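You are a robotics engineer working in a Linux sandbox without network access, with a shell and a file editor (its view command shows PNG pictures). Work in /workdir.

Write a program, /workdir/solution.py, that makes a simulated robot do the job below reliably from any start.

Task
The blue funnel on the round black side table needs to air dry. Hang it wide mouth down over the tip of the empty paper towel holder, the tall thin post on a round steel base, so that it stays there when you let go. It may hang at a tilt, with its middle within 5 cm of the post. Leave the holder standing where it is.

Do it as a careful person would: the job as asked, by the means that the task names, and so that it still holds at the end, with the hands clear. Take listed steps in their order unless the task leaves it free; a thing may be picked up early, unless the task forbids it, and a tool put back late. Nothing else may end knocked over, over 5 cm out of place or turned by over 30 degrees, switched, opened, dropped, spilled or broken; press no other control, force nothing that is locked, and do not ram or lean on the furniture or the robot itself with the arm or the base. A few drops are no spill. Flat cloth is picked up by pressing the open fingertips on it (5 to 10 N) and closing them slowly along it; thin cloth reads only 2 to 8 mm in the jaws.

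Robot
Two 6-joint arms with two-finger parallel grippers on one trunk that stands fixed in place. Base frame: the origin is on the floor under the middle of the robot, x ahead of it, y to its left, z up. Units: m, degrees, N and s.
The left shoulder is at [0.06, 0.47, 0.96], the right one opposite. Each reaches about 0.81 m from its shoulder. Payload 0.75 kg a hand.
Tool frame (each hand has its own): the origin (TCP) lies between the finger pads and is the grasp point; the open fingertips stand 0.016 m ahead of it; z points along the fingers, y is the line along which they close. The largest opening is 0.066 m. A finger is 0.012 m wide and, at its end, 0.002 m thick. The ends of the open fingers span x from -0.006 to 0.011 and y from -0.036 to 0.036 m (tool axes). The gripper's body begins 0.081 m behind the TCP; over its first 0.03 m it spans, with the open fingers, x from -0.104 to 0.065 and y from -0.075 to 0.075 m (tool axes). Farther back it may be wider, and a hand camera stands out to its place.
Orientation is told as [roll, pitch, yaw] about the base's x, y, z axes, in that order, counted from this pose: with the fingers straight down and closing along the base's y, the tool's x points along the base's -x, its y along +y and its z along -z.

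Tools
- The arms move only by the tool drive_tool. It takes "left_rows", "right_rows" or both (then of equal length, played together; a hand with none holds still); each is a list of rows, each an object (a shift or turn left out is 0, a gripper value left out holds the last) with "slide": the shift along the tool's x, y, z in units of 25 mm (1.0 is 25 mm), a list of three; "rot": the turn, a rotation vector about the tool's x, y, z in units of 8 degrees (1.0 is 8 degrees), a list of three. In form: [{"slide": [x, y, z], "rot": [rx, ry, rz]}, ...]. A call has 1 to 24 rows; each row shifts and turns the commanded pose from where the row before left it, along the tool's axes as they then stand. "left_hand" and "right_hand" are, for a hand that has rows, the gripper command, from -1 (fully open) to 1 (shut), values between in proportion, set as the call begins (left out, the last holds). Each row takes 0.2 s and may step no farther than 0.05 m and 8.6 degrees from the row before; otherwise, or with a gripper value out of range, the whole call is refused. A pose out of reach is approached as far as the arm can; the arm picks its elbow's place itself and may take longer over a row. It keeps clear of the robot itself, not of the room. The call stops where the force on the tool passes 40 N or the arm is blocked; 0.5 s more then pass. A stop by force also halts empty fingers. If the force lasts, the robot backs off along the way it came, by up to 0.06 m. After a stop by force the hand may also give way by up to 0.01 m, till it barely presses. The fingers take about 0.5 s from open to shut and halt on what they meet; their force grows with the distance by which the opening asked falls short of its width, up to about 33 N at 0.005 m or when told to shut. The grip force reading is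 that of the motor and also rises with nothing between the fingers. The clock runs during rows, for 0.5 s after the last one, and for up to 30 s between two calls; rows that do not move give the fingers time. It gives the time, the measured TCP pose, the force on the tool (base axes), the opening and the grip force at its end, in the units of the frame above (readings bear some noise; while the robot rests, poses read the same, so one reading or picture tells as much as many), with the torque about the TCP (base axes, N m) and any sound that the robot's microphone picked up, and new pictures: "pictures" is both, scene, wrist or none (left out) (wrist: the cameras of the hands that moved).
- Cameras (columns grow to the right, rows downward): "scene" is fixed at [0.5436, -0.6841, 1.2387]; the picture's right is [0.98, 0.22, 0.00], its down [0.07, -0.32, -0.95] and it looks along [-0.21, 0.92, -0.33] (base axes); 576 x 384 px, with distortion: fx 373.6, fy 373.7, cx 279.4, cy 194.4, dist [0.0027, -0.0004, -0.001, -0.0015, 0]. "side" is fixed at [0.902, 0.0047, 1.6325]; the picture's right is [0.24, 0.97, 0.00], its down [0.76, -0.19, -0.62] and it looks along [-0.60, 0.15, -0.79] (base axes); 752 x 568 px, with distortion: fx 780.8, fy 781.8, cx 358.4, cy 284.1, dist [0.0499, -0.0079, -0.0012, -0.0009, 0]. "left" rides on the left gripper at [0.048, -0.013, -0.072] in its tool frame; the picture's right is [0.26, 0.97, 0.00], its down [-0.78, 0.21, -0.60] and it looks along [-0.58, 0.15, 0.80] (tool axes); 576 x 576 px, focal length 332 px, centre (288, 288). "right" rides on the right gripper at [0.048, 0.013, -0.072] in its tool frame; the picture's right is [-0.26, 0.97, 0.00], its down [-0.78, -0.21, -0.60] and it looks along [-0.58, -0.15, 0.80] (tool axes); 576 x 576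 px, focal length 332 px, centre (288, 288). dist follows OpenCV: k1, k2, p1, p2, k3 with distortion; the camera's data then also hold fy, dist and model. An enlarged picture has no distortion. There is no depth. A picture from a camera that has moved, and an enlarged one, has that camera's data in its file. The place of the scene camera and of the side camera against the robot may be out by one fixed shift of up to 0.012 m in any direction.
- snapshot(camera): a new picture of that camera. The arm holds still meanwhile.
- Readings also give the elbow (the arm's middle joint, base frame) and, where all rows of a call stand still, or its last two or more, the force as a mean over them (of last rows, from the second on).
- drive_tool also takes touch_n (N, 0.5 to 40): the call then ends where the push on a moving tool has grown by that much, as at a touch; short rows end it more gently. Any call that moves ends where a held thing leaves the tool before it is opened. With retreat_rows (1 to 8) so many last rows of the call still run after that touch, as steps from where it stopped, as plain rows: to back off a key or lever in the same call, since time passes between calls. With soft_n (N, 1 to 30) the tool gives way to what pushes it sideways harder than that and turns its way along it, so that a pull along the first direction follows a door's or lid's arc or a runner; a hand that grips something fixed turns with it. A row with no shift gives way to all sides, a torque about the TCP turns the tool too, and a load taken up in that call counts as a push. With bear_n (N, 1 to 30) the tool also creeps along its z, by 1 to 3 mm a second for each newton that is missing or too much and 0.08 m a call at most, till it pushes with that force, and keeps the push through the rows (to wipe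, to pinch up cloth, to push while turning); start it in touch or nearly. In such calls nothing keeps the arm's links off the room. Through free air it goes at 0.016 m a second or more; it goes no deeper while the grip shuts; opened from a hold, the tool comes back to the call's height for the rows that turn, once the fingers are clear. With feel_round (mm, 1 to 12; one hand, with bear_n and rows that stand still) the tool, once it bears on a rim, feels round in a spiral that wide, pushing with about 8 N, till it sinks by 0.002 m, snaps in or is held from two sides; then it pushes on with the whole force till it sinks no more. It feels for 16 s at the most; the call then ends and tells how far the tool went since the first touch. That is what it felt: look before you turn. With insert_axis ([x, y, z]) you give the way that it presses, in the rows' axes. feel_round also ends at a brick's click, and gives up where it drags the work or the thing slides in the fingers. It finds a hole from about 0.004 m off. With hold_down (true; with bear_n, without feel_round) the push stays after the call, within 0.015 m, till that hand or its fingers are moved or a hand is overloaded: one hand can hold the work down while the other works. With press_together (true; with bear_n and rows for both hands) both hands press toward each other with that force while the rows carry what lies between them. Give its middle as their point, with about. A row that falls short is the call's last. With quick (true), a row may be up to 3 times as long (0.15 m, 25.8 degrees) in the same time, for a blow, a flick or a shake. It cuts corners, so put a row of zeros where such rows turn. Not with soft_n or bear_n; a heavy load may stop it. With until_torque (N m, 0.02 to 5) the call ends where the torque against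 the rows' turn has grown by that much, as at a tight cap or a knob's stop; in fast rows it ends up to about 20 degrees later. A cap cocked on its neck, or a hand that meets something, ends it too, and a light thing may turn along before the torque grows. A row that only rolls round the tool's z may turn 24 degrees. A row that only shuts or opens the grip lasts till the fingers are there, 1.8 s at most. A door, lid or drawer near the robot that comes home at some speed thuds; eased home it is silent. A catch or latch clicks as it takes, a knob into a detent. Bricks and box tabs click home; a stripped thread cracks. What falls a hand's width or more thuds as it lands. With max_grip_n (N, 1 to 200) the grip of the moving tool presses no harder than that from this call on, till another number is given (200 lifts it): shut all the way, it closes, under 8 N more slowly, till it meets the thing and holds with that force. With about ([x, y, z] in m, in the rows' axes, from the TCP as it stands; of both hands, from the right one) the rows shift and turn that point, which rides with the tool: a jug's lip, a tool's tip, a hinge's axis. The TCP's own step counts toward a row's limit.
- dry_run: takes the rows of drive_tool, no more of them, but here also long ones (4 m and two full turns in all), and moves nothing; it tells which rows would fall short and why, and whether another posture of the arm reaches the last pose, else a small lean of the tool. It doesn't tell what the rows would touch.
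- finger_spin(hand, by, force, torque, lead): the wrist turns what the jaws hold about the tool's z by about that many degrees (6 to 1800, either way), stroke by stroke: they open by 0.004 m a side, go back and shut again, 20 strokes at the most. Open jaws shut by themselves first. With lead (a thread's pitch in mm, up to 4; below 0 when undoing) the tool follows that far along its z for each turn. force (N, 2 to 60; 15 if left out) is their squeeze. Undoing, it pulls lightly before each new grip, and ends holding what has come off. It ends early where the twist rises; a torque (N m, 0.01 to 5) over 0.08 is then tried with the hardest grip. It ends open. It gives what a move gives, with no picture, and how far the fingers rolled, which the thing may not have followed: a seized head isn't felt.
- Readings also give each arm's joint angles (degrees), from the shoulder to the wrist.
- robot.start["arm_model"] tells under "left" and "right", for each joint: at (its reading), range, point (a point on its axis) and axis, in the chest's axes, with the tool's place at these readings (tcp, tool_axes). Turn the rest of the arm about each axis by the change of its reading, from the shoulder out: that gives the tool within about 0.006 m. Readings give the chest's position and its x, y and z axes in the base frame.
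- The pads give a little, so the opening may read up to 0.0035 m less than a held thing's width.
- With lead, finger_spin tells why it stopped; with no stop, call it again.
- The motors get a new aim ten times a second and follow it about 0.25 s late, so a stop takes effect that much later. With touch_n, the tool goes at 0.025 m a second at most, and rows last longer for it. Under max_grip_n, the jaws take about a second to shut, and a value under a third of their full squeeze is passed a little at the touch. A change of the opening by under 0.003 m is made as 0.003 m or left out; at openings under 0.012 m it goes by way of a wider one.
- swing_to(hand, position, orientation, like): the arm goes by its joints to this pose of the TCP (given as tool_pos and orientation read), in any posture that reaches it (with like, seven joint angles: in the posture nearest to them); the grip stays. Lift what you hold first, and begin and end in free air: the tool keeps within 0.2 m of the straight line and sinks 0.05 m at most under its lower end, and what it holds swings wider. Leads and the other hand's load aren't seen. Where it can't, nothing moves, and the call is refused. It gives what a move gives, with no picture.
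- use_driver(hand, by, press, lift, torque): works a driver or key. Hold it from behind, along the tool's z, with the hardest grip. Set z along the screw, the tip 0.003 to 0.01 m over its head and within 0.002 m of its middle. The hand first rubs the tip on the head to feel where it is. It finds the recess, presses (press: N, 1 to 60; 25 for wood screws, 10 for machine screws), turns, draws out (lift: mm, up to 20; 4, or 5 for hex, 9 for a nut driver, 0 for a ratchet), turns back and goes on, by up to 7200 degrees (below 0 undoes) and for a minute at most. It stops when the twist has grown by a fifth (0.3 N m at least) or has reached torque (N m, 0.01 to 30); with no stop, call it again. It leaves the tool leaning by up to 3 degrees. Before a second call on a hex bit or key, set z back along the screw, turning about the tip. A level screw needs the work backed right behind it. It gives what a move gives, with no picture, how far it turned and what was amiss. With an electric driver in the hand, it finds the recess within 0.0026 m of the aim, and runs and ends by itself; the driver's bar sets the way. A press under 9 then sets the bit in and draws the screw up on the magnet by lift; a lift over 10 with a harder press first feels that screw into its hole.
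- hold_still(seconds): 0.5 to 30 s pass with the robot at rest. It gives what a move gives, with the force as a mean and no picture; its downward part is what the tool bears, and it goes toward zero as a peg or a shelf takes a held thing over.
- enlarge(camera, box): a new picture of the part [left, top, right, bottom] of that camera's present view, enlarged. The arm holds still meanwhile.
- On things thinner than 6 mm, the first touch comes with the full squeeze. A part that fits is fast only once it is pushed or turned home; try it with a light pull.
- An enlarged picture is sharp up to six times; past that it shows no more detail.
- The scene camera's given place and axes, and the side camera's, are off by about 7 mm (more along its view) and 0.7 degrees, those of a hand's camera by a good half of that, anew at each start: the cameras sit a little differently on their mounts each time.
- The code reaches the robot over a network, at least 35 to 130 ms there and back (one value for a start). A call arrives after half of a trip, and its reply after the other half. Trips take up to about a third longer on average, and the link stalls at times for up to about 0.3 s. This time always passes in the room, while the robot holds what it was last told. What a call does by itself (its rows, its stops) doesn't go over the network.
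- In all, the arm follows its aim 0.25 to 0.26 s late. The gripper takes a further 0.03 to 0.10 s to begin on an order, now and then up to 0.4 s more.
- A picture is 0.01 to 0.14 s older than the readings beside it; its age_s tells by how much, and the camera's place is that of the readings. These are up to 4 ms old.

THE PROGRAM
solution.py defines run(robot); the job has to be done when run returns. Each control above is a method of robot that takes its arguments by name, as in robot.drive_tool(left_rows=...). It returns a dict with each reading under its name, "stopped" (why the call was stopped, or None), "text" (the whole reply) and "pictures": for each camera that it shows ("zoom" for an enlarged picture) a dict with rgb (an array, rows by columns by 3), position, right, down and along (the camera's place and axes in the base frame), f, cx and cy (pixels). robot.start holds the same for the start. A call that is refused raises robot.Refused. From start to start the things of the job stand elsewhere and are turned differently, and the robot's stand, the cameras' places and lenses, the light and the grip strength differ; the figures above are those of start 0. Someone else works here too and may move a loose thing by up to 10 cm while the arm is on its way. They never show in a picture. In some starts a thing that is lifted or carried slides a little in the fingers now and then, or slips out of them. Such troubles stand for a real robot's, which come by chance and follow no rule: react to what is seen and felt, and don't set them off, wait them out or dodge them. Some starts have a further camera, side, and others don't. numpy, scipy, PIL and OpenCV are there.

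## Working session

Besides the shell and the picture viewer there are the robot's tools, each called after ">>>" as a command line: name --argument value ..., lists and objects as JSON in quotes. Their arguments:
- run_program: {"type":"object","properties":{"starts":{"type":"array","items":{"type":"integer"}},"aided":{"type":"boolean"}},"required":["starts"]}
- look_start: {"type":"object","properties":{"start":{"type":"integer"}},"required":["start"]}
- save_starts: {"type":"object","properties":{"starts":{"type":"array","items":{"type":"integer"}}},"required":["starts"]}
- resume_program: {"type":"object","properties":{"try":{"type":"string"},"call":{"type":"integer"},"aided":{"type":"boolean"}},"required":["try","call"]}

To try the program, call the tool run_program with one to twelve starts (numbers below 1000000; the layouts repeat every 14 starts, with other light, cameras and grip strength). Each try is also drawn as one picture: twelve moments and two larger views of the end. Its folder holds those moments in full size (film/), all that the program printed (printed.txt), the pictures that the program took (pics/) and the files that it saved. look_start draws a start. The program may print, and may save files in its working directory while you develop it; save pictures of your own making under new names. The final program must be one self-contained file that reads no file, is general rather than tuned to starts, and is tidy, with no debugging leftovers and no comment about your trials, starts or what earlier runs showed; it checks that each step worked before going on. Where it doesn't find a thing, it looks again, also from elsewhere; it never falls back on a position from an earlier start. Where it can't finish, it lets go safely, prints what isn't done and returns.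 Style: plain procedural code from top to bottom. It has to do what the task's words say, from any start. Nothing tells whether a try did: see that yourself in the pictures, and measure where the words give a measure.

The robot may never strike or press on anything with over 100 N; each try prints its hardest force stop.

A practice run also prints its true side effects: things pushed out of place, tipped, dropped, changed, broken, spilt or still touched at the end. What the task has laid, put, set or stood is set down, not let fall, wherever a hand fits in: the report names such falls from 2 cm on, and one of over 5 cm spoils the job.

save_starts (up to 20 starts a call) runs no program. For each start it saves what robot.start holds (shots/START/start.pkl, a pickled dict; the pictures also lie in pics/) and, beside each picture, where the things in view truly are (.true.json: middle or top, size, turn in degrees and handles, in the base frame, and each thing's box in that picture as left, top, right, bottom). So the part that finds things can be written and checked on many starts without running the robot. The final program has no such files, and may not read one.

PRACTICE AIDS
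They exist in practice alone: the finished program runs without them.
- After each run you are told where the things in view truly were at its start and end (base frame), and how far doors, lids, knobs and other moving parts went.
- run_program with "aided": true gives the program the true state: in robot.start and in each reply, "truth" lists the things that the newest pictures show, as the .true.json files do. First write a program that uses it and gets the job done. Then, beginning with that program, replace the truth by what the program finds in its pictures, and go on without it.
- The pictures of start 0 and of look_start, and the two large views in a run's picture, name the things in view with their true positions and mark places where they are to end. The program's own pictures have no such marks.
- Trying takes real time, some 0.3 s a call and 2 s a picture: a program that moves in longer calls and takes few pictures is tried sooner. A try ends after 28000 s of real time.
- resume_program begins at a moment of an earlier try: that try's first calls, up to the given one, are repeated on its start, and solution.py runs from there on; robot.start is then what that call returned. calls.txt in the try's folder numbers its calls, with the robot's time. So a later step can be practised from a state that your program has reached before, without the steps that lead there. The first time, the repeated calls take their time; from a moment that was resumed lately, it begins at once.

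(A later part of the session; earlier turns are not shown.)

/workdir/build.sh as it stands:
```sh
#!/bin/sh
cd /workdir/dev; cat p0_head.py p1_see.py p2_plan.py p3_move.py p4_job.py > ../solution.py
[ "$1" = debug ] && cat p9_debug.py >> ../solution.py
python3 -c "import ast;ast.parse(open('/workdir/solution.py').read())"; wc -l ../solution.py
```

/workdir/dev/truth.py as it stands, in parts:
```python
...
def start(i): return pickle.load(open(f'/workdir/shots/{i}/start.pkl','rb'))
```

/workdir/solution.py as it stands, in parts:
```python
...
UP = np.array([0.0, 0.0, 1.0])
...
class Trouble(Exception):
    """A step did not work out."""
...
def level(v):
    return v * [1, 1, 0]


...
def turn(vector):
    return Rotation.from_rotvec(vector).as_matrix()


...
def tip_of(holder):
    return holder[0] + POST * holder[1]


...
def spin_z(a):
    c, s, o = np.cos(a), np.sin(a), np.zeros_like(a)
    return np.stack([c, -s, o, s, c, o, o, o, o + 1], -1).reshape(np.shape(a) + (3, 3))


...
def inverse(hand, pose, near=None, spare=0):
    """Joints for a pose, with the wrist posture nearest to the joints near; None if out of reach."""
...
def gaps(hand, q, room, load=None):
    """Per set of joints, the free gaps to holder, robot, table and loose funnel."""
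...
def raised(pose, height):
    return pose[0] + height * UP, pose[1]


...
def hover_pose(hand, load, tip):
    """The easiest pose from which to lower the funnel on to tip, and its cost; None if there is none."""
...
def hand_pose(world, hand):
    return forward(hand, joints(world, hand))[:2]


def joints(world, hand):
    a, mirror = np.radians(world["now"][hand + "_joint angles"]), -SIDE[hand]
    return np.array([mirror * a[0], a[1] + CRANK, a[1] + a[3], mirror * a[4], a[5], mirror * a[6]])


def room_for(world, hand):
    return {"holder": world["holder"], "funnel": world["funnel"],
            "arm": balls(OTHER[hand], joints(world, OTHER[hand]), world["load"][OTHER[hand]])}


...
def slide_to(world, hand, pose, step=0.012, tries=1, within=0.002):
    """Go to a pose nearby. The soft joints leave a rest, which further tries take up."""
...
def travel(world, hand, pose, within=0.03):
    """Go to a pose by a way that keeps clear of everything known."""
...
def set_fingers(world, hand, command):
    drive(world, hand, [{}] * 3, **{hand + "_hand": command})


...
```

```bash
cd /workdir && cat dev/p4_job.py dev/p9_debug.py
```

```text
# ---------------------------------------------------------------- the job

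def watch_pose(hand, target, eye, offset):
    """The hand pose that shows target from eye, in the gap between the fingers."""
    back, distance = unit(eye - target), np.linalg.norm(eye - target)
    sideways = unit(np.cross(back + 0.2 * unit(level(SHOULDER[hand] - target)), UP))
    return gaze(target - 0.1 * SIDE[hand] * distance * sideways, back, distance, sideways, offset)


def lookout_pose(hand, target, out=0.30):
    """High on the hand's own side, out of the other arm's way, facing target."""
    return watch_pose(hand, target, np.array([out, 0.36 * SIDE[hand], 1.22]), 20)


def seen_in(pic):
    """Funnel and holder in one picture, each None if it isn't there."""
    funnel, funnel_score = find_funnel(pic)
    holder, holder_score = find_holder(pic)
    if funnel_score < 0.7 or np.linalg.norm(level(funnel[0])) > 1.1:
        funnel = None
    if holder_score < 0.7:
        return funnel, None
    return funnel and righted(funnel, pic, holder[1]), righted(holder, pic, holder[1])


def agreed(poses):
    """The mean of the poses that agree with the last one."""
    near = [p for p in poses if np.linalg.norm(p[0] - poses[-1][0]) < 0.07 and angle(p[1], poses[-1][1]) < 25]
    foot, axis = np.mean(near, 0)
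    return foot, unit(axis)


def note_holder(world, hand, holder):
    """Take the holder to stand at the mean of each hand's last sighting; tells if it has moved.

    The two arms err differently, so a sighting is compared with the same hand's if there is one.
    """
    sightings = world["sightings"]
    earlier, tolerance = (sightings[hand], 0.03) if hand in sightings else (sightings.get(OTHER[hand]), 0.08)
    moved = earlier is not None and np.linalg.norm(level(holder[0] - earlier)) > tolerance
    if moved:
        sightings.clear()
    sightings[hand] = holder[0]
    world["holder"] = np.mean(list(sightings.values()), 0), UP
    return moved


def survey(world):
    """Find funnel and holder with both hands' cameras, turning them to one place after another."""
    table = 0.6 if world["holder"] is None else world["holder"][0][2]
    targets = [level(world[name][0]) for name in ("holder", "funnel") if world[name] is not None]
    targets += [np.array([x, y, 0]) for x, y in ((.5, 0), (.35, .15), (.35, -.15), (.7, .2), (.7, -.2))]
    funnels, rough, holder_seen = [], [], False
    for out in (0.30, 0.44):
        for target in targets:
            for hand in HANDS:
                pose = lookout_pose(hand, target + table * UP, out)
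                if way_to(world, hand, pose) is None:
                    continue
                travel(world, hand, pose)
                funnel, holder = seen_in(picture(world, hand))
                if holder is not None:
                    holder_seen = True
                    note_holder(world, hand, holder)
                if funnel is not None:
                    (rough if holder is None else funnels).append(funnel)
            if (funnels or rough) and world["holder"] is not None:
                world["funnel"] = at_rest(agreed(funnels or rough), world["holder"])
                if holder_seen or hangs(world["funnel"], world["holder"]):
                    return
    raise Trouble("the " + ("holder" if funnels or rough else "funnel") + " is nowhere to be seen")


def at_rest(funnel, holder):
    """A roughly known funnel, set squarely on the table if it seems to stand there."""
    if angle(funnel[1], UP) < 20 and abs(funnel[0][2] - holder[0][2]) < 0.08:
        return level(funnel[0]) + holder[0][2] * UP, UP
    return funnel


def hangs(funnel, holder):
    """Whether a funnel that no hand holds is up on the post, mouth down."""
    d = funnel[0] + 0.0625 * funnel[1] - tip_of(holder)
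    return angle(funnel[1], holder[1]) < 50 and np.linalg.norm(d) < 0.08


def plan_grip(world):
    """A hand, its fingers' direction and a height on the spout, with clear ways there and on to the post.

    A funnel at the very end of the arm's reach is taken higher up. Ways that failed twice come last.
    """
    funnel, room = world["funnel"], {"holder": world["holder"], "funnel": world["funnel"]}
    for height, spare in ((GRIP, 1), (GRIP + 0.012, 1), (GRIP + 0.022, -4)):
        options = grip_options(funnel, room, height, spare)
        options.sort(key=lambda way: sum(way[0] == hand and angle(way[1], z) < 20 for hand, z in world["missed"]) // 2)
        for hand, z in options[:12]:
            grip = grip_pose(funnel, z, height)
            load, start = in_hand(funnel, grip), joints(world, hand)
            before = inverse(hand, standoff_pose(funnel, grip), start)
            lifted = inverse(hand, raised(grip, LIFT), before)
            over = inverse(hand, hover_pose(hand, load, tip_of(world["holder"]))[0], lifted)
            if route(hand, start, before, room) and route(hand, lifted, over, room, load):
                return hand, z, height
    raise Trouble("neither hand can take the funnel and reach the post with it")


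def check_holder(world, hand):
    """Look at the holder from this hand's lookout; tells if it has moved."""
    pose = lookout_pose(hand, world["holder"][0])
    point, axes = hand_pose(world, hand)
    if np.linalg.norm(point - pose[0]) > 0.04 or angle(axes[:, 1], pose[1][:, 1]) > 8:
        travel(world, hand, pose)
    pic = picture(world, hand)
    holder, score = find_holder(pic)
    return score > 0.7 and note_holder(world, hand, righted(holder, pic, holder[1]))


def come_to_funnel(world):
    """Bring a hand to the standoff, planning anew while the things aren't where they were."""
    for _ in range(4):
        hand, z, height = plan_grip(world)
        if check_holder(world, OTHER[hand]):
            continue
        travel(world, hand, standoff_pose(world["funnel"], grip_pose(world["funnel"], z, height)))
        pic = picture(world, hand)
        seen, score = find_funnel(pic, world["funnel"])
        if score < 0.6:
            raise Trouble("the funnel isn't where it was")
        funnel = righted(seen, pic, seen[1]) if angle(seen[1], UP) < 15 else seen
        shift = np.linalg.norm(funnel[0] - world["funnel"][0]) + angle(funnel[1], world["funnel"][1]) / 500
        world["funnel"] = at_rest(funnel, world["holder"])
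        if shift < 0.035 and not check_holder(world, OTHER[hand]):
            return hand, z, height, seen
    raise Trouble("the things keep moving")


def close_in(world, hand, z, height, seen):
    """Bring the open fingers round the spout in steps, aiming anew after each by the hand's own camera."""
    steps = [APPROACH, 0.04, 0.015, 0]
    travel(world, hand, drawn_back(grip_pose(seen, z, height), APPROACH))
    for _ in range(11):
        aim = grip_pose(seen, z, height)[0]
        seen, score = find_funnel(picture(world, hand), seen)
        if score < 0.65:
            raise Trouble("the funnel isn't where it was")
        grip, (point, axes) = grip_pose(seen, z, height), hand_pose(world, hand)
        shift, miss = np.linalg.norm(grip[0] - aim), abs(axes.T @ (grip[0] - point))
        q = inverse(hand, grip, joints(world, hand), -4)
        if shift > 0.025 + steps[0] / 2 or q is None or gaps(hand, q, room_for(world, hand))[0, 0] < 0:
            raise Trouble("the funnel isn't where the hand can take it as planned")
        if (miss < [0.004, 0.003, 0.004]).all():
            return
        if len(steps) > 1 and shift < 0.008 + steps[0] / 6:
            steps.pop(0)
        if not slide_to(world, hand, drawn_back(grip, steps[0]), 0.015, tries=2, within=0.004):
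            raise Trouble("the hand didn't get to the spout")
    if (miss > 0.009).any():
        raise Trouble("the fingers didn't get round the spout")


def take_funnel(world):
    """Grip the spout and lift the funnel; gives the hand that holds it."""
    hand, z, height, seen = come_to_funnel(world)
    world["missed"].append((hand, z))
    close_in(world, hand, z, height, seen)
    set_fingers(world, hand, 0.3)
    set_fingers(world, hand, 1)
    if not holds_spout(world, hand):
        raise Trouble("the fingers missed the spout")
    world["missed"].pop()
    point, axes = hand_pose(world, hand)
    world["taken from"] = point - height * world["funnel"][1], axes
    world["load"][hand] = in_hand((world["taken from"][0], world["funnel"][1]), (point, axes))
    slide_to(world, hand, raised((point, axes), LIFT))
    look_at_load(world, hand)
    return hand


def look_at_load(world, hand):
    """See how the funnel sits in the fingers now."""
    (point, axes), (foot, axis) = hand_pose(world, hand), world["load"][hand]
    seen, score = find_funnel(picture(world, hand), (point + axes @ foot, axes @ axis))
    if score > 0.6 and np.linalg.norm(np.cross(point - seen[0], seen[1])) < 0.02:
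        world["load"][hand] = in_hand(seen, (point, axes))


def take_watch(world, hand, skip):
    """Put the free hand's camera where it sees base, post and funnel together; skip that many places."""
    tip = tip_of(world["holder"])
    home = unit(level(SHOULDER[hand] - tip))
    poses = [watch_pose(hand, tip, tip + distance * spin_z(np.radians(swing * SIDE[hand])) @ home + 0.10 * UP, 44)
             for distance, swing in ((.33, 0), (.33, -20), (.40, 20), (.40, 0), (.33, 20), (.40, -20), (.48, 0))]
    poses = [pose for pose in poses if way_to(world, hand, pose) is not None]
    if not poses:
        raise Trouble("the free hand can't get a view of the post")
    travel(world, hand, poses[skip % len(poses)])


def measure_holder(world, hand):
    """The holder as this hand's camera sees it, refined on enlarged pictures of its knob and base."""
    pic = picture(world, hand)
    holder, score = find_holder(pic)
    if score > 0.6:
        knob, base = (close_up(world, hand, pic, part) for part in np.split(rings(HOLDER, holder), [3])[::-1])
        holder, score = fit_holder([pic, knob, base], holder, 0.003)
    if score < 0.7:
        raise Trouble("the free hand's camera doesn't make out the holder")
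    note_holder(world, hand, righted(holder, pic, holder[1]))
    return holder


def watch(world, hand, holder):
    """The funnel as this hand's camera sees it, provided that the holder is still as it was measured."""
    pic = picture(world, hand)
    again, score = fit([pic], HOLDER, holder, 0.006)
    if score < 0.5 or np.linalg.norm(project(pic, again[0]) - project(pic, holder[0])) > 4:
        raise Trouble("the holder isn't where it was")
    funnel, score = find_funnel(pic, (tip_of(holder), holder[1]))
    if score > 0.3:
        funnel, score = find_funnel(close_up(world, hand, pic, rings(FUNNEL, funnel)), funnel)
    if score < 0.45 or np.linalg.norm(funnel[0] - tip_of(holder)) > 0.2:
        raise Trouble("the free hand's camera doesn't make out the funnel")
    return funnel


def offsets(holder, funnel):
    """How deep the post's tip is inside the mouth, and how far beside the funnel's axis."""
    d = tip_of(holder) - funnel[0]
    return d @ funnel[1], np.linalg.norm(np.cross(d, funnel[1]))


def steer(world, hand, holder, funnel, depth):
    """Move the held funnel so that the post's tip lies on its axis, depth inside the mouth.

    While it is clear of the post, it is also turned upright as far as the arm easily can.
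    """
    fix = turn_onto(holder[1], UP)
    point, axes = hand_pose(world, hand)
    foot, axis = fix @ (funnel[0] - tip_of(holder)), fix @ funnel[1]
    lever = axes @ world["load"][hand][0]
    options = []
    for share in (0, 0.5, 1) if depth < 0 and angle(axis, UP) > 3 else (0,):
        tilt = turn(share * Rotation.from_matrix(turn_onto(axis, UP)).as_rotvec())
        pose = point + (-depth * tilt @ axis - foot) + lever - tilt @ lever, tilt @ axes
        options.append((strain(inverse(hand, pose, joints(world, hand))) + angle(tilt @ axis, UP) / 8, pose))
    slide_to(world, hand, min(options, key=lambda option: option[0])[1], 0.008, tries=3)


def line_up(world, hand, holder):
    """Bring the funnel's axis over the post's tip; gives the funnel as last seen."""
    for step in range(8):
        funnel = watch(world, OTHER[hand], holder)
        depth, beside = offsets(holder, funnel)
        if beside < 0.004 + 0.001 * step and depth > -0.06 and (step or angle(funnel[1], holder[1]) < 5):
            return funnel
        if depth > -0.015 and beside > 0.02:
            slide_to(world, hand, raised(hand_pose(world, hand), depth + 0.04), tries=2)
        else:
            steer(world, hand, holder, funnel, -0.035)
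    raise Trouble("the funnel can't be lined up with the post")


def lower_on(world, hand, holder, funnel):
    """Lower the funnel till its cone is just about to meet the knob."""
    seat = SEAT - 0.011 * np.linalg.norm(np.cross(funnel[1], holder[1]))
    depth, beside = offsets(holder, funnel)
    for goal in (0.01, 0.038, seat - 0.004, seat - 0.003, seat - 0.003, seat - 0.003):
        steer(world, hand, holder, funnel, min(goal, seat - 1.3 * min(beside, 0.03)))
        funnel = watch(world, OTHER[hand], holder)
        depth, beside = offsets(holder, funnel)
        if depth > seat - 0.008 and beside < 0.006:
            return
    if depth < seat - 0.016 or beside > 0.012:
        raise Trouble("the funnel didn't go down on the post")


def hang_funnel(world, hand):
    """Carry the funnel over the post, lower it on and let go; tells whether it hangs."""
    for view in range(4):
        hover = hover_pose(hand, world["load"][hand], tip_of(world["holder"]))[0]
        if hover is None:
            raise Trouble("the post is out of reach with this grip")
        travel(world, hand, hover, 0.025)
        look_at_load(world, hand)
        take_watch(world, OTHER[hand], view)
        height = hand_pose(world, hand)[0][2]
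        try:
            holder = measure_holder(world, OTHER[hand])
            lower_on(world, hand, holder, line_up(world, hand, holder))
        except Trouble as trouble:
            if world["load"][hand] is None:
                raise
            print(f"Looking again from elsewhere: {trouble}.")
            point, axes = hand_pose(world, hand)
            slide_to(world, hand, (level(point) + height * UP, axes), tries=2, within=0.01)
            continue
        let_go(world, hand)
        world["now"] = world["robot"].hold_still(seconds=2)
        return hangs(watch(world, OTHER[hand], holder), holder)
    raise Trouble("the funnel can't be brought on to the post")


def let_go(world, hand):
    """Open the fingers, gently at first, and draw the hand back along them."""
    if world["load"][hand] is not None:
        world["load"][hand] = None
        set_fingers(world, hand, 0.4)
    set_fingers(world, hand, -1)
    pose = hand_pose(world, hand)
    for back in (0.10, 0.06, 0.03):
        if slide_to(world, hand, raised(drawn_back(pose, back), 0.4 * back)):
            return


def put_back(world, hand):
    """Set the held funnel down where it was taken from, and let go."""
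    foot, axes = world["taken from"]
    pose = foot - axes @ world["load"][hand][0], axes
    travel(world, hand, raised(pose, LIFT))
    slide_to(world, hand, raised(pose, 0.003), 0.008, tries=2, within=0.004)
    let_go(world, hand)


def back_off(world):
    """After trouble: put a held funnel back, open the hands and draw them away from the things."""
    for hand in HANDS:
        if world["load"][hand] is not None:
            put_back(world, hand)
        elif world["now"][hand + "_width"] < 0.06 or hand_pose(world, hand)[0][2] < 0.77:
            let_go(world, hand)


def run(robot):
    world = {"robot": robot, "now": robot.start, "load": dict.fromkeys(HANDS),
             "holder": None, "funnel": None, "sightings": {}, "missed": []}
    for hand in HANDS:
        funnel, holder = seen_in(robot.start["pictures"][hand])
        world["funnel"], world["holder"] = funnel or world["funnel"], holder or world["holder"]
    for tries_left in range(7, -1, -1):
        try:
            back_off(world)
            if tries_left:
                survey(world)
                if hangs(world["funnel"], world["holder"]) or hang_funnel(world, take_funnel(world)):
                    print("Done: the funnel hangs on the post.")
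                    return
        except (Trouble, robot.Refused) as trouble:
            print(f"Trouble: {trouble}.")
    print("Not done: the funnel does not hang on the post.")

# ---- development logging
np.set_printoptions(precision=4, suppress=True, linewidth=200)
def _true(world):
    T={t['name']:t for t in world.get('truth') or []}
    return T
def _wrap():
    g=globals()
    W={}
    def wrap(name,after):
        f=g[name]
        def w(*a,**k):
            if a and isinstance(a[0],dict) and 'robot' in a[0]: W['w']=a[0]
            r=f(*a,**k); after(r,*a,**k); return r
        g[name]=w
    mm=lambda v:(np.asarray(v)*1000).round(1)
    def a_drive(r,world,hand,rows,**k):
        n=world['now']
        if n.get('truth'): W['T']={t['name']:t for t in n['truth']}
        print(f"   t{n['time_s']} {hand[0]} {len(rows)} rows {k or ''} at {n[hand+'_tool_pos']} q {[round(x) for x in n[hand+'_joint angles']]} F {np.linalg.norm(n[hand+'_force']):.0f} w {n[hand+'_width']}", [l for l in n['text'].split('\n') if 'short' in l or 'sound' in l or 'heard' in l] or '')
    wrap('drive',a_drive)
    def a_ff(r,pic,expected=None):
        if r[0] is None: print('  funnel none'); return
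        s=f'  funnel {r[1]:.2f} {r[0][0]} tilt {angle(r[0][1],UP):.1f}'
        if expected is not None and 'w' in W:
            for h in HANDS:
                p,R=hand_pose(W['w'],h)
                if np.linalg.norm(p-pic['position'])<.1: s+=f' grip in tool {mm(R.T@(r[0][0]+GRIP*r[0][1]-p))} axis {(R.T@r[0][1]).round(2)}'
        print(s)
    wrap('find_funnel',a_ff)
    wrap('find_holder',lambda r,pic: print('  holder none' if r[0] is None else f'  holder {r[1]:.2f} {righted(r[0],pic,r[0][1])[0]} tilt {angle(r[0][1],UP):.1f}'))
    wrap('plan_grip',lambda r,world: print('PLAN',r[0],round(angle(r[1],-world['funnel'][1])),round(angle(level(r[1]),level(world['funnel'][0]-SHOULDER[r[0]]))),r[2],world['funnel'],world['holder'][0]))
    wrap('look_at_load',lambda r,world,hand: print('  LOAD h',mm(-world['load'][hand][0]@world['load'][hand][1]),world['load'][hand][1].round(2)))
    wrap('measure_holder',lambda r,world,hand: print('  measured',r))
    def a_watch(r,world,hand,holder=None):
        h,f=holder,r; fix=turn_onto(h[1],UP); rel=fix@(f[0]+.0625*f[1]-tip_of(h))
        s=f'WATCH depth,beside {mm(offsets(h,f))} tilt {angle(h[1],f[1]):.1f} rel {mm(rel)}'
        if 'truth' in world['robot'].start:
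            T={t['name']:t for t in world['robot'].snapshot(camera=hand)['truth']}
            if len(T)==2:
                y=np.radians(T['funnel']['yaw']); tr=np.array(T['funnel']['centre'])-.01*np.array([np.cos(y),np.sin(y),0])-np.array(T['paper towel holder']['centre'])-[0,0,.1765]
                s+=f" true {mm(tr)} tilt {T['funnel']['tilt']} ERR {mm(rel-tr)}"
        print(s)
    wrap('watch',a_watch)
_wrap()
_run=run
def run(robot):
    import io,contextlib,traceback
    b=io.StringIO()
    with contextlib.redirect_stdout(b):
        try: _run(robot)
        except Exception: print('CRASH',traceback.format_exc())
    open('log.txt','w').write(b.getvalue())
    print(' | '.join(l[:110] for l in b.getvalue().split('\n') if l[:1] not in (' ','') and not l.startswith(('WATCH','PLAN'))))
```

>>> run_program --starts '[63,64,65,66,67,68,69,70,71,72,73,74]'

```text
start 63: the program ran to its end; ended at 82 s after 70 calls; force stops 0; side effects: none; picture: runs/012_start63/film.png
truly, at the start (base frame, m): funnel middle [0.311, 0.21, 0.662], turned 93.0 degrees; paper towel holder middle [0.487, -0.056, 0.776], turned -151.0 degrees
truly, at the end (base frame, m): funnel middle [0.48, -0.048, 0.955], turned 140.0 degrees; paper towel holder middle [0.487, -0.056, 0.776], turned -151.0 degrees
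Trouble: the funnel isn't where the hand can take it as planned. | Done: the funnel hangs on the post.

start 64: the program ran to its end; ended at 96 s after 82 calls; force stops 0; side effects: none; picture: runs/012_start64/film.png
truly, at the start (base frame, m): funnel middle [0.364, 0.073, 0.662], turned -148.0 degrees; paper towel holder middle [0.699, 0.1, 0.776], turned -161.0 degrees
truly, at the end (base frame, m): funnel middle [0.698, 0.091, 0.956], turned -85.0 degrees; paper towel holder middle [0.699, 0.1, 0.776], turned -161.0 degrees
Trouble: the funnel isn't where the hand can take it as planned. | Done: the funnel hangs on the post.

start 65: the program ran to its end; ended at 55 s after 54 calls; force stops 0; side effects: none; picture: runs/012_start65/film.png
truly, at the start (base frame, m): funnel middle [0.559, -0.21, 0.662], turned 31.0 degrees; paper towel holder middle [0.546, 0.003, 0.776], turned 8.0 degrees
truly, at the end (base frame, m): funnel middle [0.553, 0.01, 0.956], turned 47.0 degrees; paper towel holder middle [0.546, 0.003, 0.776], turned 8.0 degrees
Done: the funnel hangs on the post.

start 66: the program ran to its end; ended at 59 s after 55 calls; force stops 0; side effects: none; picture: runs/012_start66/film.png
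truly, at the start (base frame, m): funnel middle [0.437, 0.215, 0.662], turned 180.0 degrees; paper towel holder middle [0.565, -0.006, 0.776], turned -46.0 degrees
truly, at the end (base frame, m): funnel middle [0.555, -0.007, 0.956], turned -175.0 degrees; paper towel holder middle [0.565, -0.006, 0.776], turned -46.0 degrees
Done: the funnel hangs on the post.

start 67: the program ran to its end; ended at 76 s after 67 calls; force stops 0; side effects: none; picture: runs/012_start67/film.png
truly, at the start (base frame, m): funnel middle [0.614, -0.152, 0.662], turned 48.0 degrees; paper towel holder middle [0.532, 0.082, 0.776], turned 146.0 degrees
truly, at the end (base frame, m): funnel middle [0.535, 0.09, 0.956], turned 66.0 degrees; paper towel holder middle [0.532, 0.082, 0.776], turned 146.0 degrees
Trouble: the funnel isn't where the hand can take it as planned. | Done: the funnel hangs on the post.

start 68: the program ran to its end; ended at 66 s after 55 calls; force stops 0; side effects: none; picture: runs/012_start68/film.png
truly, at the start (base frame, m): funnel middle [0.618, -0.214, 0.662], turned 168.0 degrees; paper towel holder middle [0.461, 0.1, 0.776], turned -156.0 degrees
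truly, at the end (base frame, m): funnel middle [0.451, 0.098, 0.956], turned -166.0 degrees; paper towel holder middle [0.461, 0.1, 0.776], turned -156.0 degrees
Done: the funnel hangs on the post.

start 69: the program ran to its end; ended at 63 s after 55 calls; force stops 0; side effects: none; picture: runs/012_start69/film.png
truly, at the start (base frame, m): funnel middle [0.599, -0.24, 0.662], turned 73.0 degrees; paper towel holder middle [0.425, 0.024, 0.776], turned 102.0 degrees
truly, at the end (base frame, m): funnel middle [0.425, 0.034, 0.956], turned 97.0 degrees; paper towel holder middle [0.425, 0.024, 0.776], turned 102.0 degrees
Done: the funnel hangs on the post.

start 70: the program ran to its end; ended at 84 s after 69 calls; force stops 0; side effects: none; picture: runs/012_start70/film.png
truly, at the start (base frame, m): funnel middle [0.357, -0.023, 0.662], turned -159.0 degrees; paper towel holder middle [0.625, 0.167, 0.776], turned -107.0 degrees
truly, at the end (base frame, m): funnel middle [0.623, 0.157, 0.956], turned -101.0 degrees; paper towel holder middle [0.625, 0.167, 0.776], turned -107.0 degrees
Trouble: the funnel isn't where it was. | Done: the funnel hangs on the post.

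start 71: the program ran to its end; ended at 59 s after 52 calls; force stops 0; side effects: none; picture: runs/012_start71/film.png
truly, at the start (base frame, m): funnel middle [0.376, -0.079, 0.662], turned -97.0 degrees; paper towel holder middle [0.539, 0.143, 0.776], turned -72.0 degrees
truly, at the end (base frame, m): funnel middle [0.542, 0.133, 0.956], turned -71.0 degrees; paper towel holder middle [0.539, 0.143, 0.776], turned -72.0 degrees
Done: the funnel hangs on the post.

start 72: the program ran to its end; ended at 69 s after 58 calls; force stops 0; side effects: none; picture: runs/012_start72/film.png
truly, at the start (base frame, m): funnel middle [0.309, 0.195, 0.662], turned -143.0 degrees; paper towel holder middle [0.55, 0.071, 0.776], turned 59.0 degrees
truly, at the end (base frame, m): funnel middle [0.55, 0.06, 0.955], turned -90.0 degrees; paper towel holder middle [0.55, 0.071, 0.776], turned 59.0 degrees
Done: the funnel hangs on the post.

start 73: the program ran to its end; ended at 74 s after 57 calls; force stops 0; side effects: none; picture: runs/012_start73/film.png
truly, at the start (base frame, m): funnel middle [0.263, 0.192, 0.662], turned 33.0 degrees; paper towel holder middle [0.487, 0.152, 0.776], turned -156.0 degrees
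truly, at the end (base frame, m): funnel middle [0.478, 0.159, 0.955], turned 139.0 degrees; paper towel holder middle [0.487, 0.152, 0.776], turned -156.0 degrees
Done: the funnel hangs on the post.

start 74: the program ran to its end; ended at 61 s after 56 calls; force stops 0; side effects: none; picture: runs/012_start74/film.png
truly, at the start (base frame, m): funnel middle [0.398, 0.186, 0.662], turned 112.0 degrees; paper towel holder middle [0.565, 0.012, 0.776], turned 38.0 degrees
truly, at the end (base frame, m): funnel middle [0.56, 0.02, 0.956], turned 121.0 degrees; paper towel holder middle [0.565, 0.012, 0.776], turned 38.0 degrees
Done: the funnel hangs on the post.
```

View /workdir/runs/012_start64/film.png

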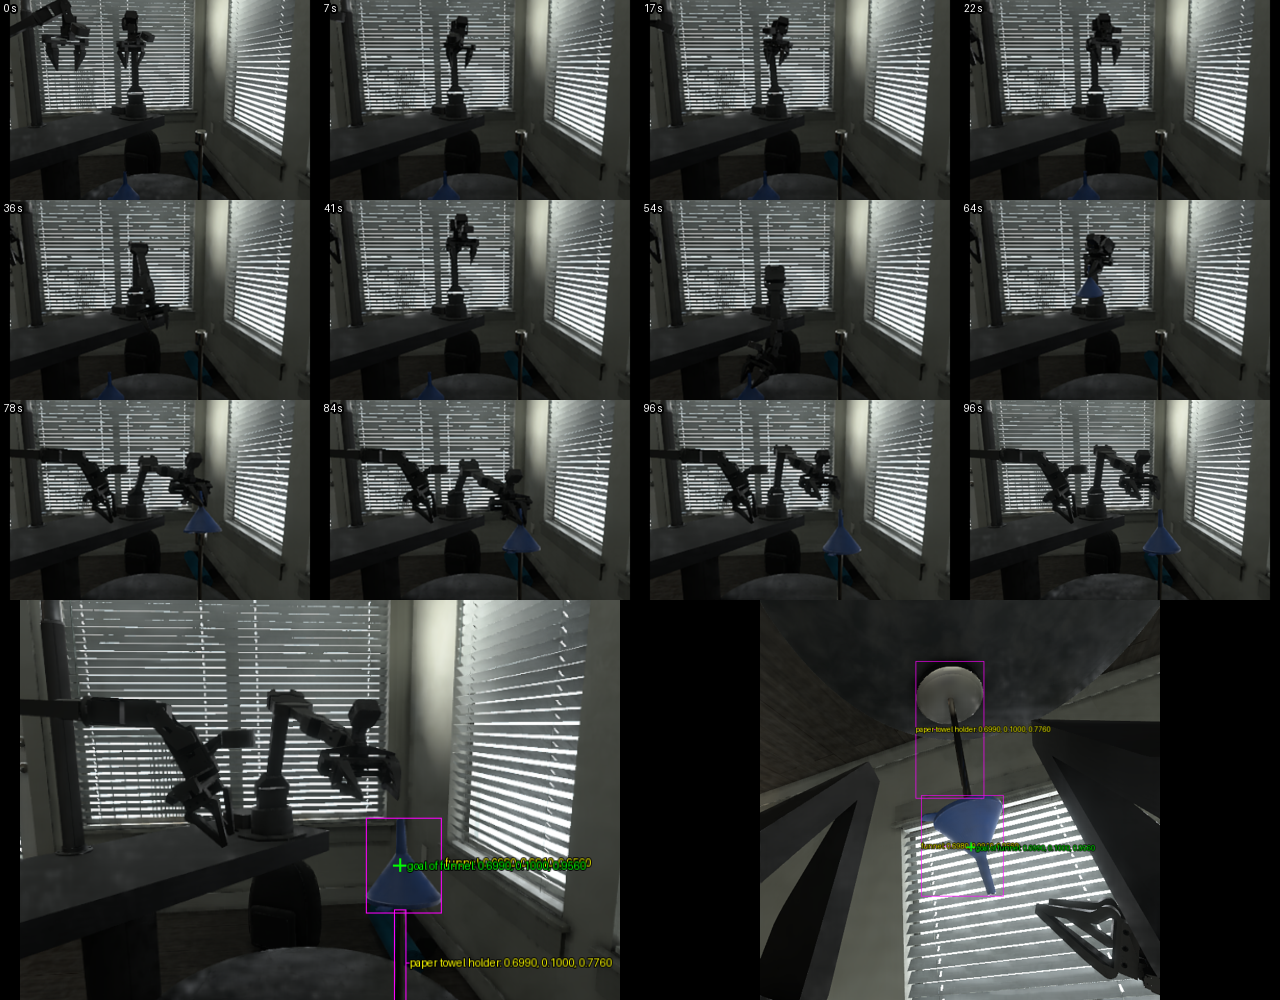

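```bash
cd /workdir && cat runs/012_start64/log.txt | cut -c1-220; ls runs/012_start64; cat runs/012_start64/calls.txt | cut -c1-160 | tail -50
```

```text
  funnel 0.91 [0.3937 0.052  0.6133] tilt 1.9
  holder none
  funnel 0.93 [0.3674 0.0936 0.6124] tilt 0.7
  holder 0.39 [0.7794 0.0946 0.6855] tilt 9.5
   t3.4 l 12 rows  at [0.2546, 0.2827, 1.1503] q [41, -16, 0, 89, 4, 105, -26] F 16 w 0.0659 
  funnel 0.97 [0.3985 0.0567 0.612 ] tilt 4.3
  holder none
   t6.9 r 14 rows  at [0.2367, -0.2762, 1.1643] q [38, -23, 0, 94, 12, 98, -36] F 15 w 0.0659 
  funnel 0.98 [0.3844 0.0824 0.6098] tilt 2.9
  holder 0.53 [0.6896 0.1063 0.597 ] tilt 2.2
   t8.5 l 3 rows  at [0.269, 0.2653, 1.1602] q [41, -18, 0, 90, 6, 95, -17] F 17 w 0.0659 
  funnel 0.97 [0.405  0.0568 0.6124] tilt 4.0
  holder 0.55 [0.6842 0.0878 0.5889] tilt 4.7
   t10.5 r 4 rows  at [0.2653, -0.2692, 1.1634] q [40, -19, 0, 91, 6, 95, -17] F 13 w 0.0659 
  funnel 0.96 [0.3811 0.0789 0.6093] tilt 2.3
  holder none
   t11.8 l 3 rows  at [0.2506, 0.2901, 1.1503] q [41, -15, 0, 89, 3, 108, -25] F 15 w 0.0659 
  funnel 0.92 [0.3969 0.057  0.6092] tilt 3.8
  holder 0.27 [ 0.6766 -0.0196  0.647 ] tilt 9.6
   t13.5 r 4 rows  at [0.2348, -0.2729, 1.1673] q [37, -24, 0, 95, 15, 96, -40] F 14 w 0.0659 
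  funnel 0.95 [0.3834 0.0827 0.6104] tilt 2.4
  holder none
   t15.0 l 4 rows  at [0.233, 0.2751, 1.166] q [37, -24, 0, 95, 14, 97, -41] F 15 w 0.0659 
  funnel 0.97 [0.4065 0.0568 0.6163] tilt 4.1
  holder 0.62 [0.6753 0.0976 0.5533] tilt 7.0
   t16.9 r 5 rows  at [0.2496, -0.2926, 1.1493] q [41, -16, 0, 89, 3, 108, -25] F 15 w 0.0659 
  funnel 0.96 [0.3752 0.0784 0.6137] tilt 1.6
  holder none
   t19.8 l 11 rows  at [0.3261, 0.2692, 1.1648] q [39, -12, 0, 84, -4, 93, 16] F 16 w 0.0659 
  funnel 0.91 [0.4022 0.0633 0.6087] tilt 3.6
  holder 0.84 [0.686  0.0838 0.5916] tilt 4.1
   t22.1 r 6 rows  at [0.2754, -0.2394, 1.1756] q [44, -22, 0, 94, 5, 82, -9] F 16 w 0.0659 
  funnel 0.95 [0.3841 0.0825 0.6071] tilt 2.8
  holder 0.89 [0.6822 0.1039 0.594 ] tilt 2.8
PLAN left 50 15 0.092 (array([0.3567, 0.0736, 0.5928]), array([0., 0., 1.])) [0.6841 0.0939 0.5928]
  holder 0.91 [0.686  0.1068 0.5967] tilt 2.3
   t26.6 l 15 rows  at [0.3389, 0.1356, 0.7818] q [48, 26, 0, 113, 12, 26, -30] F 7 w 0.0659 
  funnel 0.96 [0.3797 0.0634 0.6005] tilt 4.3 grip in tool [-49.7   3.8 107.4] axis [-0.23 -0.05 -0.97]
  holder 0.90 [0.6845 0.1055 0.5955] tilt 2.4
   t29.4 l 9 rows  at [0.3516, 0.1152, 0.7352] q [42, 40, 0, 125, -34, -36, 6] F 8 w 0.0659 
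  funnel 0.66 [0.3119 0.0155 0.6073] tilt 2.1 grip in tool [-27.8 -74.2  79.7] axis [-0.74  0.05 -0.67]
Trouble: the funnel isn't where the hand can take it as planned.
   t31.2 l 3 rows {'left_hand': -1} at [0.3507, 0.1153, 0.734] q [42, 40, 0, 125, -35, -36, 7] F 9 w 0.0659 
   t34.0 l 11 rows  at [0.3212, 0.1849, 0.8307] q [35, 14, 0, 142, -54, -32, 21] F 16 w 0.0659 
   t35.7 l 17 rows  at [0.4185, 0.2075, 0.8905] q [36, 7, 0, 129, -53, -1, 30] F 7 w 0.0659 ["left hand out of reach, approached as far as the arm can: row 5 (row 5: the arm can't take that pose from this posture; short 
   t39.0 l 13 rows  at [0.3115, 0.2582, 1.1661] q [41, -14, 0, 86, -2, 90, 8] F 9 w 0.0659 
  funnel 0.93 [0.3522 0.0169 0.6083] tilt 3.7
  holder 0.82 [0.6831 0.0805 0.5925] tilt 4.1
   t40.2 r 1 rows  at [0.2775, -0.2499, 1.1772] q [43, -22, 0, 93, 3, 84, -5] F 15 w 0.0659 
  funnel 1.00 [0.3381 0.0311 0.6056] tilt 2.1
  holder 0.92 [0.6843 0.1043 0.5947] tilt 2.4
PLAN left 50 30 0.092 (array([0.3108, 0.0286, 0.5936]), array([0., 0., 1.])) [0.6837 0.0924 0.5936]
  holder 0.92 [0.6843 0.1071 0.5968] tilt 2.2
   t44.9 l 15 rows  at [0.317, 0.0903, 0.7925] q [52, 29, 0, 106, 18, 32, -53] F 7 w 0.0659 
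  funnel 0.89 [0.337  0.0204 0.5977] tilt 4.3 grip in tool [-34.   10.9 117.9] axis [-0.27 -0.05 -0.96]
  holder 0.91 [0.6815 0.1042 0.5948] tilt 2.4
   t48.7 l 14 rows  at [0.3293, 0.0739, 0.7332] q [42, 43, 0, 114, 110, 38, -157] F 6 w 0.0659 
  funnel 1.00 [0.3263 0.0408 0.5842] tilt 4.9 grip in tool [17.2 -8.5 66.4] axis [-0.81  0.03 -0.59]
   t50.0 l 2 rows  at [0.3228, 0.0892, 0.7223] q [41, 44, 0, 117, 115, 40, -162] F 7 w 0.0659 
  funnel 0.91 [0.3226 0.0408 0.583 ] tilt 5.2 grip in tool [ 0.4 -4.6 72.5] axis [-0.81  0.01 -0.58]
   t51.2 l 3 rows  at [0.3156, 0.0703, 0.6993] q [44, 49, 0, 113, 118, 39, -162] F 14 w 0.0659 
   t52.0 l 1 rows  at [0.3189, 0.0648, 0.7002] q [44, 49, 0, 112, 117, 39, -160] F 13 w 0.0659 
  funnel 0.98 [0.3222 0.0394 0.585 ] tilt 6.1 grip in tool [-4.1 -0.5 40.7] axis [-0.82 -0.01 -0.57]
   t53.1 l 2 rows  at [0.3185, 0.0434, 0.6865] q [47, 52, 0, 108, 119, 37, -160] F 15 w 0.0659 
  funnel 0.98 [0.3221 0.0417 0.587 ] tilt 7.0 grip in tool [-2.   0.1 13.8] axis [-0.83  0.   -0.55]
   t54.2 l 1 rows  at [0.319, 0.0303, 0.679] q [48, 54, 0, 104, 120, 37, -159] F 13 w 0.0659 
  funnel 0.99 [0.3217 0.0483 0.5898] tilt 10.4 grip in tool [-0.3 -1.  -3. ] axis [-0.87  0.01 -0.49]
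   t55.7 l 3 rows {'left_hand': 0.3} at [0.3206, 0.0293, 0.6794] q [48, 54, 0, 104, 121, 37, -160] F 5 w 0.0234 
   t57.0 l 3 rows {'left_hand': 1} at [0.3196, 0.0294, 0.679] q [48, 54, 0, 104, 120, 37, -159] F 9 w 0.0131 
   t58.6 l 5 rows  at [0.316, 0.0326, 0.7179] q [48, 47, 0, 108, 114, 35, -152] F 18 w 0.0131 
  funnel 0.98 [0.3192 0.0529 0.6285] tilt 10.3 grip in tool [ 1.8  1.  -4.4] axis [-0.86  0.01 -0.5 ]
  LOAD h 91.3 [-0.86  0.01 -0.5 ]
   t67.9 l 40 rows  at [0.6581, 0.1077, 1.1077] q [31, 33, 0, 58, 2, 20, -2] F 24 w 0.0131 
  funnel 0.86 [0.6713 0.0993 1.0173] tilt 11.9 grip in tool [ 1.5 -0.1 -3.5] axis [-0.85 -0.   -0.53]
  LOAD h 91.4 [-0.85 -0.   -0.53]
   t71.0 r 12 rows  at [0.4693, -0.0545, 1.0025] q [46, 27, 0, 66, -2, 58, 5] F 21 w 0.0659 
  holder 0.87 [0.6871 0.1072 0.5962] tilt 2.3
  measured (array([0.7039, 0.107 , 0.6102]), array([-0.0401, -0.0019,  0.9992]))
  funnel 0.77 [0.6664 0.1142 1.0178] tilt 15.4 grip in tool [-271.4   15.9   26.6] axis [-0.39  0.25 -0.89]
  funnel 0.65 [0.6634 0.1116 1.0174] tilt 15.0 grip in tool [-268.7   15.5   25.3] axis [-0.4   0.25 -0.88]
WATCH depth,beside [-59.   14.3] tilt 13.2 rel [-35.   14.5 116.4]
   t74.0 l 4 rows  at [0.6765, 0.1076, 1.0866] q [30, 37, 0, 55, 3, 19, -3] F 26 w 0.0131 
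  funnel 0.70 [0.6821 0.1131 0.9958] tilt 14.6 grip in tool [-271.     3.6   51.5] axis [-0.41  0.24 -0.88]
  funnel 0.55 [0.6811 0.112  0.9963] tilt 14.7 grip in tool [-269.7    3.6   50.3] axis [-0.41  0.24 -0.88]
WATCH depth,beside [-34.9   1.6] tilt 12.9 rel [-17.9  14.9  94.6]
   t77.8 l 6 rows  at [0.6891, 0.1019, 1.0519] q [30, 41, 0, 55, 4, 14, -4] F 8 w 0.0131 
   t78.7 l 2 rows  at [0.6871, 0.1012, 1.0423] q [30, 41, 0, 56, 4, 14, -4] F 3 w 0.0131 
  funnel 0.69 [0.6956 0.1064 0.9517] tilt 15.0 grip in tool [-253.5   -9.8   93.4] axis [-0.41  0.25 -0.88]
  funnel 0.54 [0.6926 0.1057 0.9508] tilt 14.6 grip in tool [-250.9   -9.    92.8] axis [-0.41  0.24 -0.88]
WATCH depth,beside [12.4  1.1] tilt 12.8 rel [-8.2  8.3 48.7]
   t81.4 l 4 rows  at [0.6904, 0.0967, 1.018] q [30, 44, 0, 56, 4, 12, -4] F 5 w 0.0131 
  funnel 0.71 [0.6989 0.1027 0.9263] tilt 14.4 grip in tool [-242.1  -15.6  115.9] axis [-0.41  0.24 -0.88]
  funnel 0.61 [0.6962 0.1005 0.9258] tilt 14.1 grip in tool [-238.7  -15.8  114.5] axis [-0.41  0.24 -0.88]
WATCH depth,beside [38.1  1.3] tilt 12.4 rel [-5.1  3.  23.7]
   t84.1 l 2 rows  at [0.6928, 0.0945, 0.9977] q [30, 45, 0, 56, 5, 10, -5] F 27 w 0.0131 
   t84.8 l 1 rows  at [0.6938, 0.0944, 1.0002] q [30, 45, 0, 56, 7, 9, -7] F 17 w 0.0131 
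   t85.6 l 1 rows  at [0.6949, 0.0956, 1.0001] q [30, 45, 0, 56, 4, 10, -4] F 16 w 0.0131 
  funnel 0.69 [0.7018 0.0996 0.9087] tilt 14.1 grip in tool [-234.2  -21.5  131.8] axis [-0.43  0.24 -0.87]
  funnel 0.56 [0.701  0.0993 0.9097] tilt 14.3 grip in tool [-233.1  -21.2  130.1] axis [-0.42  0.24 -0.88]
WATCH depth,beside [54.8  1. ] tilt 12.6 rel [-0.9  2.1  7.4]
   t88.7 l 3 rows {'left_hand': 0.4} at [0.6949, 0.0956, 1.0] q [30, 46, 0, 56, 4, 10, -4] F 21 w 0.0202 
   t90.2 l 3 rows {'left_hand': -1} at [0.6947, 0.0956, 0.9997] q [30, 46, 0, 55, 4, 10, -4] F 22 w 0.0656 
   t93.2 l 11 rows  at [0.6185, 0.1405, 1.0604] q [30, 23, 0, 81, 4, 7, -4] F 21 w 0.0656 
  funnel 0.94 [0.6985 0.1044 0.9023] tilt 8.8 grip in tool [-232.7  -24.6  134.7] axis [-0.43  0.14 -0.89]
  funnel 0.80 [0.6968 0.1033 0.9036] tilt 8.8 grip in tool [-230.9  -24.4  132.2] axis [-0.42  0.14 -0.9 ]
WATCH depth,beside [59.8  1.7] tilt 7.0 rel [-1.4  1.4  2.5]
Done: the funnel hangs on the post.
calls.txt
film
film.png
log.txt
pics
printed.txt
solution.py
33 40.3 s snapshot
34 40.9 s snapshot
35 44.9 s drive_tool
36 44.9 s snapshot
37 45.0 s snapshot
38 48.7 s drive_tool
39 48.8 s snapshot
40 50.0 s drive_tool
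41 50.0 s snapshot
42 51.2 s drive_tool
43 52.0 s drive_tool
44 52.0 s snapshot
45 53.1 s drive_tool
46 53.2 s snapshot
47 54.2 s drive_tool
48 54.3 s snapshot
49 55.7 s drive_tool
50 57.0 s drive_tool
51 58.6 s drive_tool
52 58.6 s snapshot
53 64.2 s drive_tool
54 67.9 s drive_tool
55 68.0 s snapshot
56 71.0 s drive_tool
57 71.0 s snapshot
58 71.3 s enlarge
59 71.4 s enlarge
60 71.8 s snapshot
61 72.0 s enlarge
62 74.0 s drive_tool
63 74.0 s snapshot
64 75.1 s enlarge
65 77.8 s drive_tool
66 78.7 s drive_tool
67 78.8 s snapshot
68 79.5 s enlarge
69 81.4 s drive_tool
70 81.4 s snapshot
71 82.2 s enlarge
72 84.1 s drive_tool
73 84.8 s drive_tool
74 85.6 s drive_tool
75 85.6 s snapshot
76 86.7 s enlarge
77 88.7 s drive_tool
78 90.2 s drive_tool
79 93.2 s drive_tool
80 95.7 s hold_still
81 95.8 s snapshot
82 95.9 s enlarge
```

```bash
cd /workdir && cat > dev/p8_test.py <<'EOF'

# ---- practice hook: provoke the recovery paths
_hang=hang_funnel
_state={'n':0}
def hang_funnel(world,hand):
    _state['n']+=1
    if _state['n']>1: return _hang(world,hand)
    seed=int(abs(world['robot'].start['left_force'][0])*10+abs(world['robot'].start['right_force'][1])*10+world['robot'].start['pictures']['left']['rgb'].sum())
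    rng=np.random.default_rng(seed)
    mode=MODES[rng.integers(len(MODES))]
    print('TEST mode',mode)
    if mode=='back':
        travel(world,hand,hover_pose(hand,world['load'][hand],tip_of(world['holder']))[0],0.025)
        raise Trouble('test')
    if mode=='lay':
        point,axes=hand_pose(world,hand)
        for _ in range(200):
            a=rng.uniform(0,2*np.pi); R=turn(np.radians(75)*spin_z(np.array(a))[:,0])
            pose=(level(point)+(world['holder'][0][2]+0.085)*UP,R@axes)
            q=inverse(hand,pose,joints(world,hand))
            if q is not None and abs(q-joints(world,hand)).max()<2 and gaps(hand,q,room_for(world,hand))[0,2]>0.02 and gaps(hand,q,room_for(world,hand))[0,0]>0.04: break
        else: print('TEST no lay pose'); raise Trouble('test')
        slide_to(world,hand,raised(pose,0.03),0.012); slide_to(world,hand,pose,0.012)
        world['load'][hand]=None; set_fingers(world,hand,-1)
        slide_to(world,hand,raised(hand_pose(world,hand),0.08))
        raise Trouble('test')
    if mode=='over':
        travel(world,hand,hover_pose(hand,world['load'][hand],tip_of(world['holder']))[0],0.025)
        world['load'][hand]=None; set_fingers(world,hand,-1); set_fingers(world,hand,1)
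        raise Trouble('test')
EOF
./build.sh && (echo "MODES=['back','lay','lay','lay']"; cat dev/p8_test.py dev/p9_debug.py) >> solution.py && python3 -c "import ast;ast.parse(open('solution.py').read())"
```

```text
1052 ../solution.py
```

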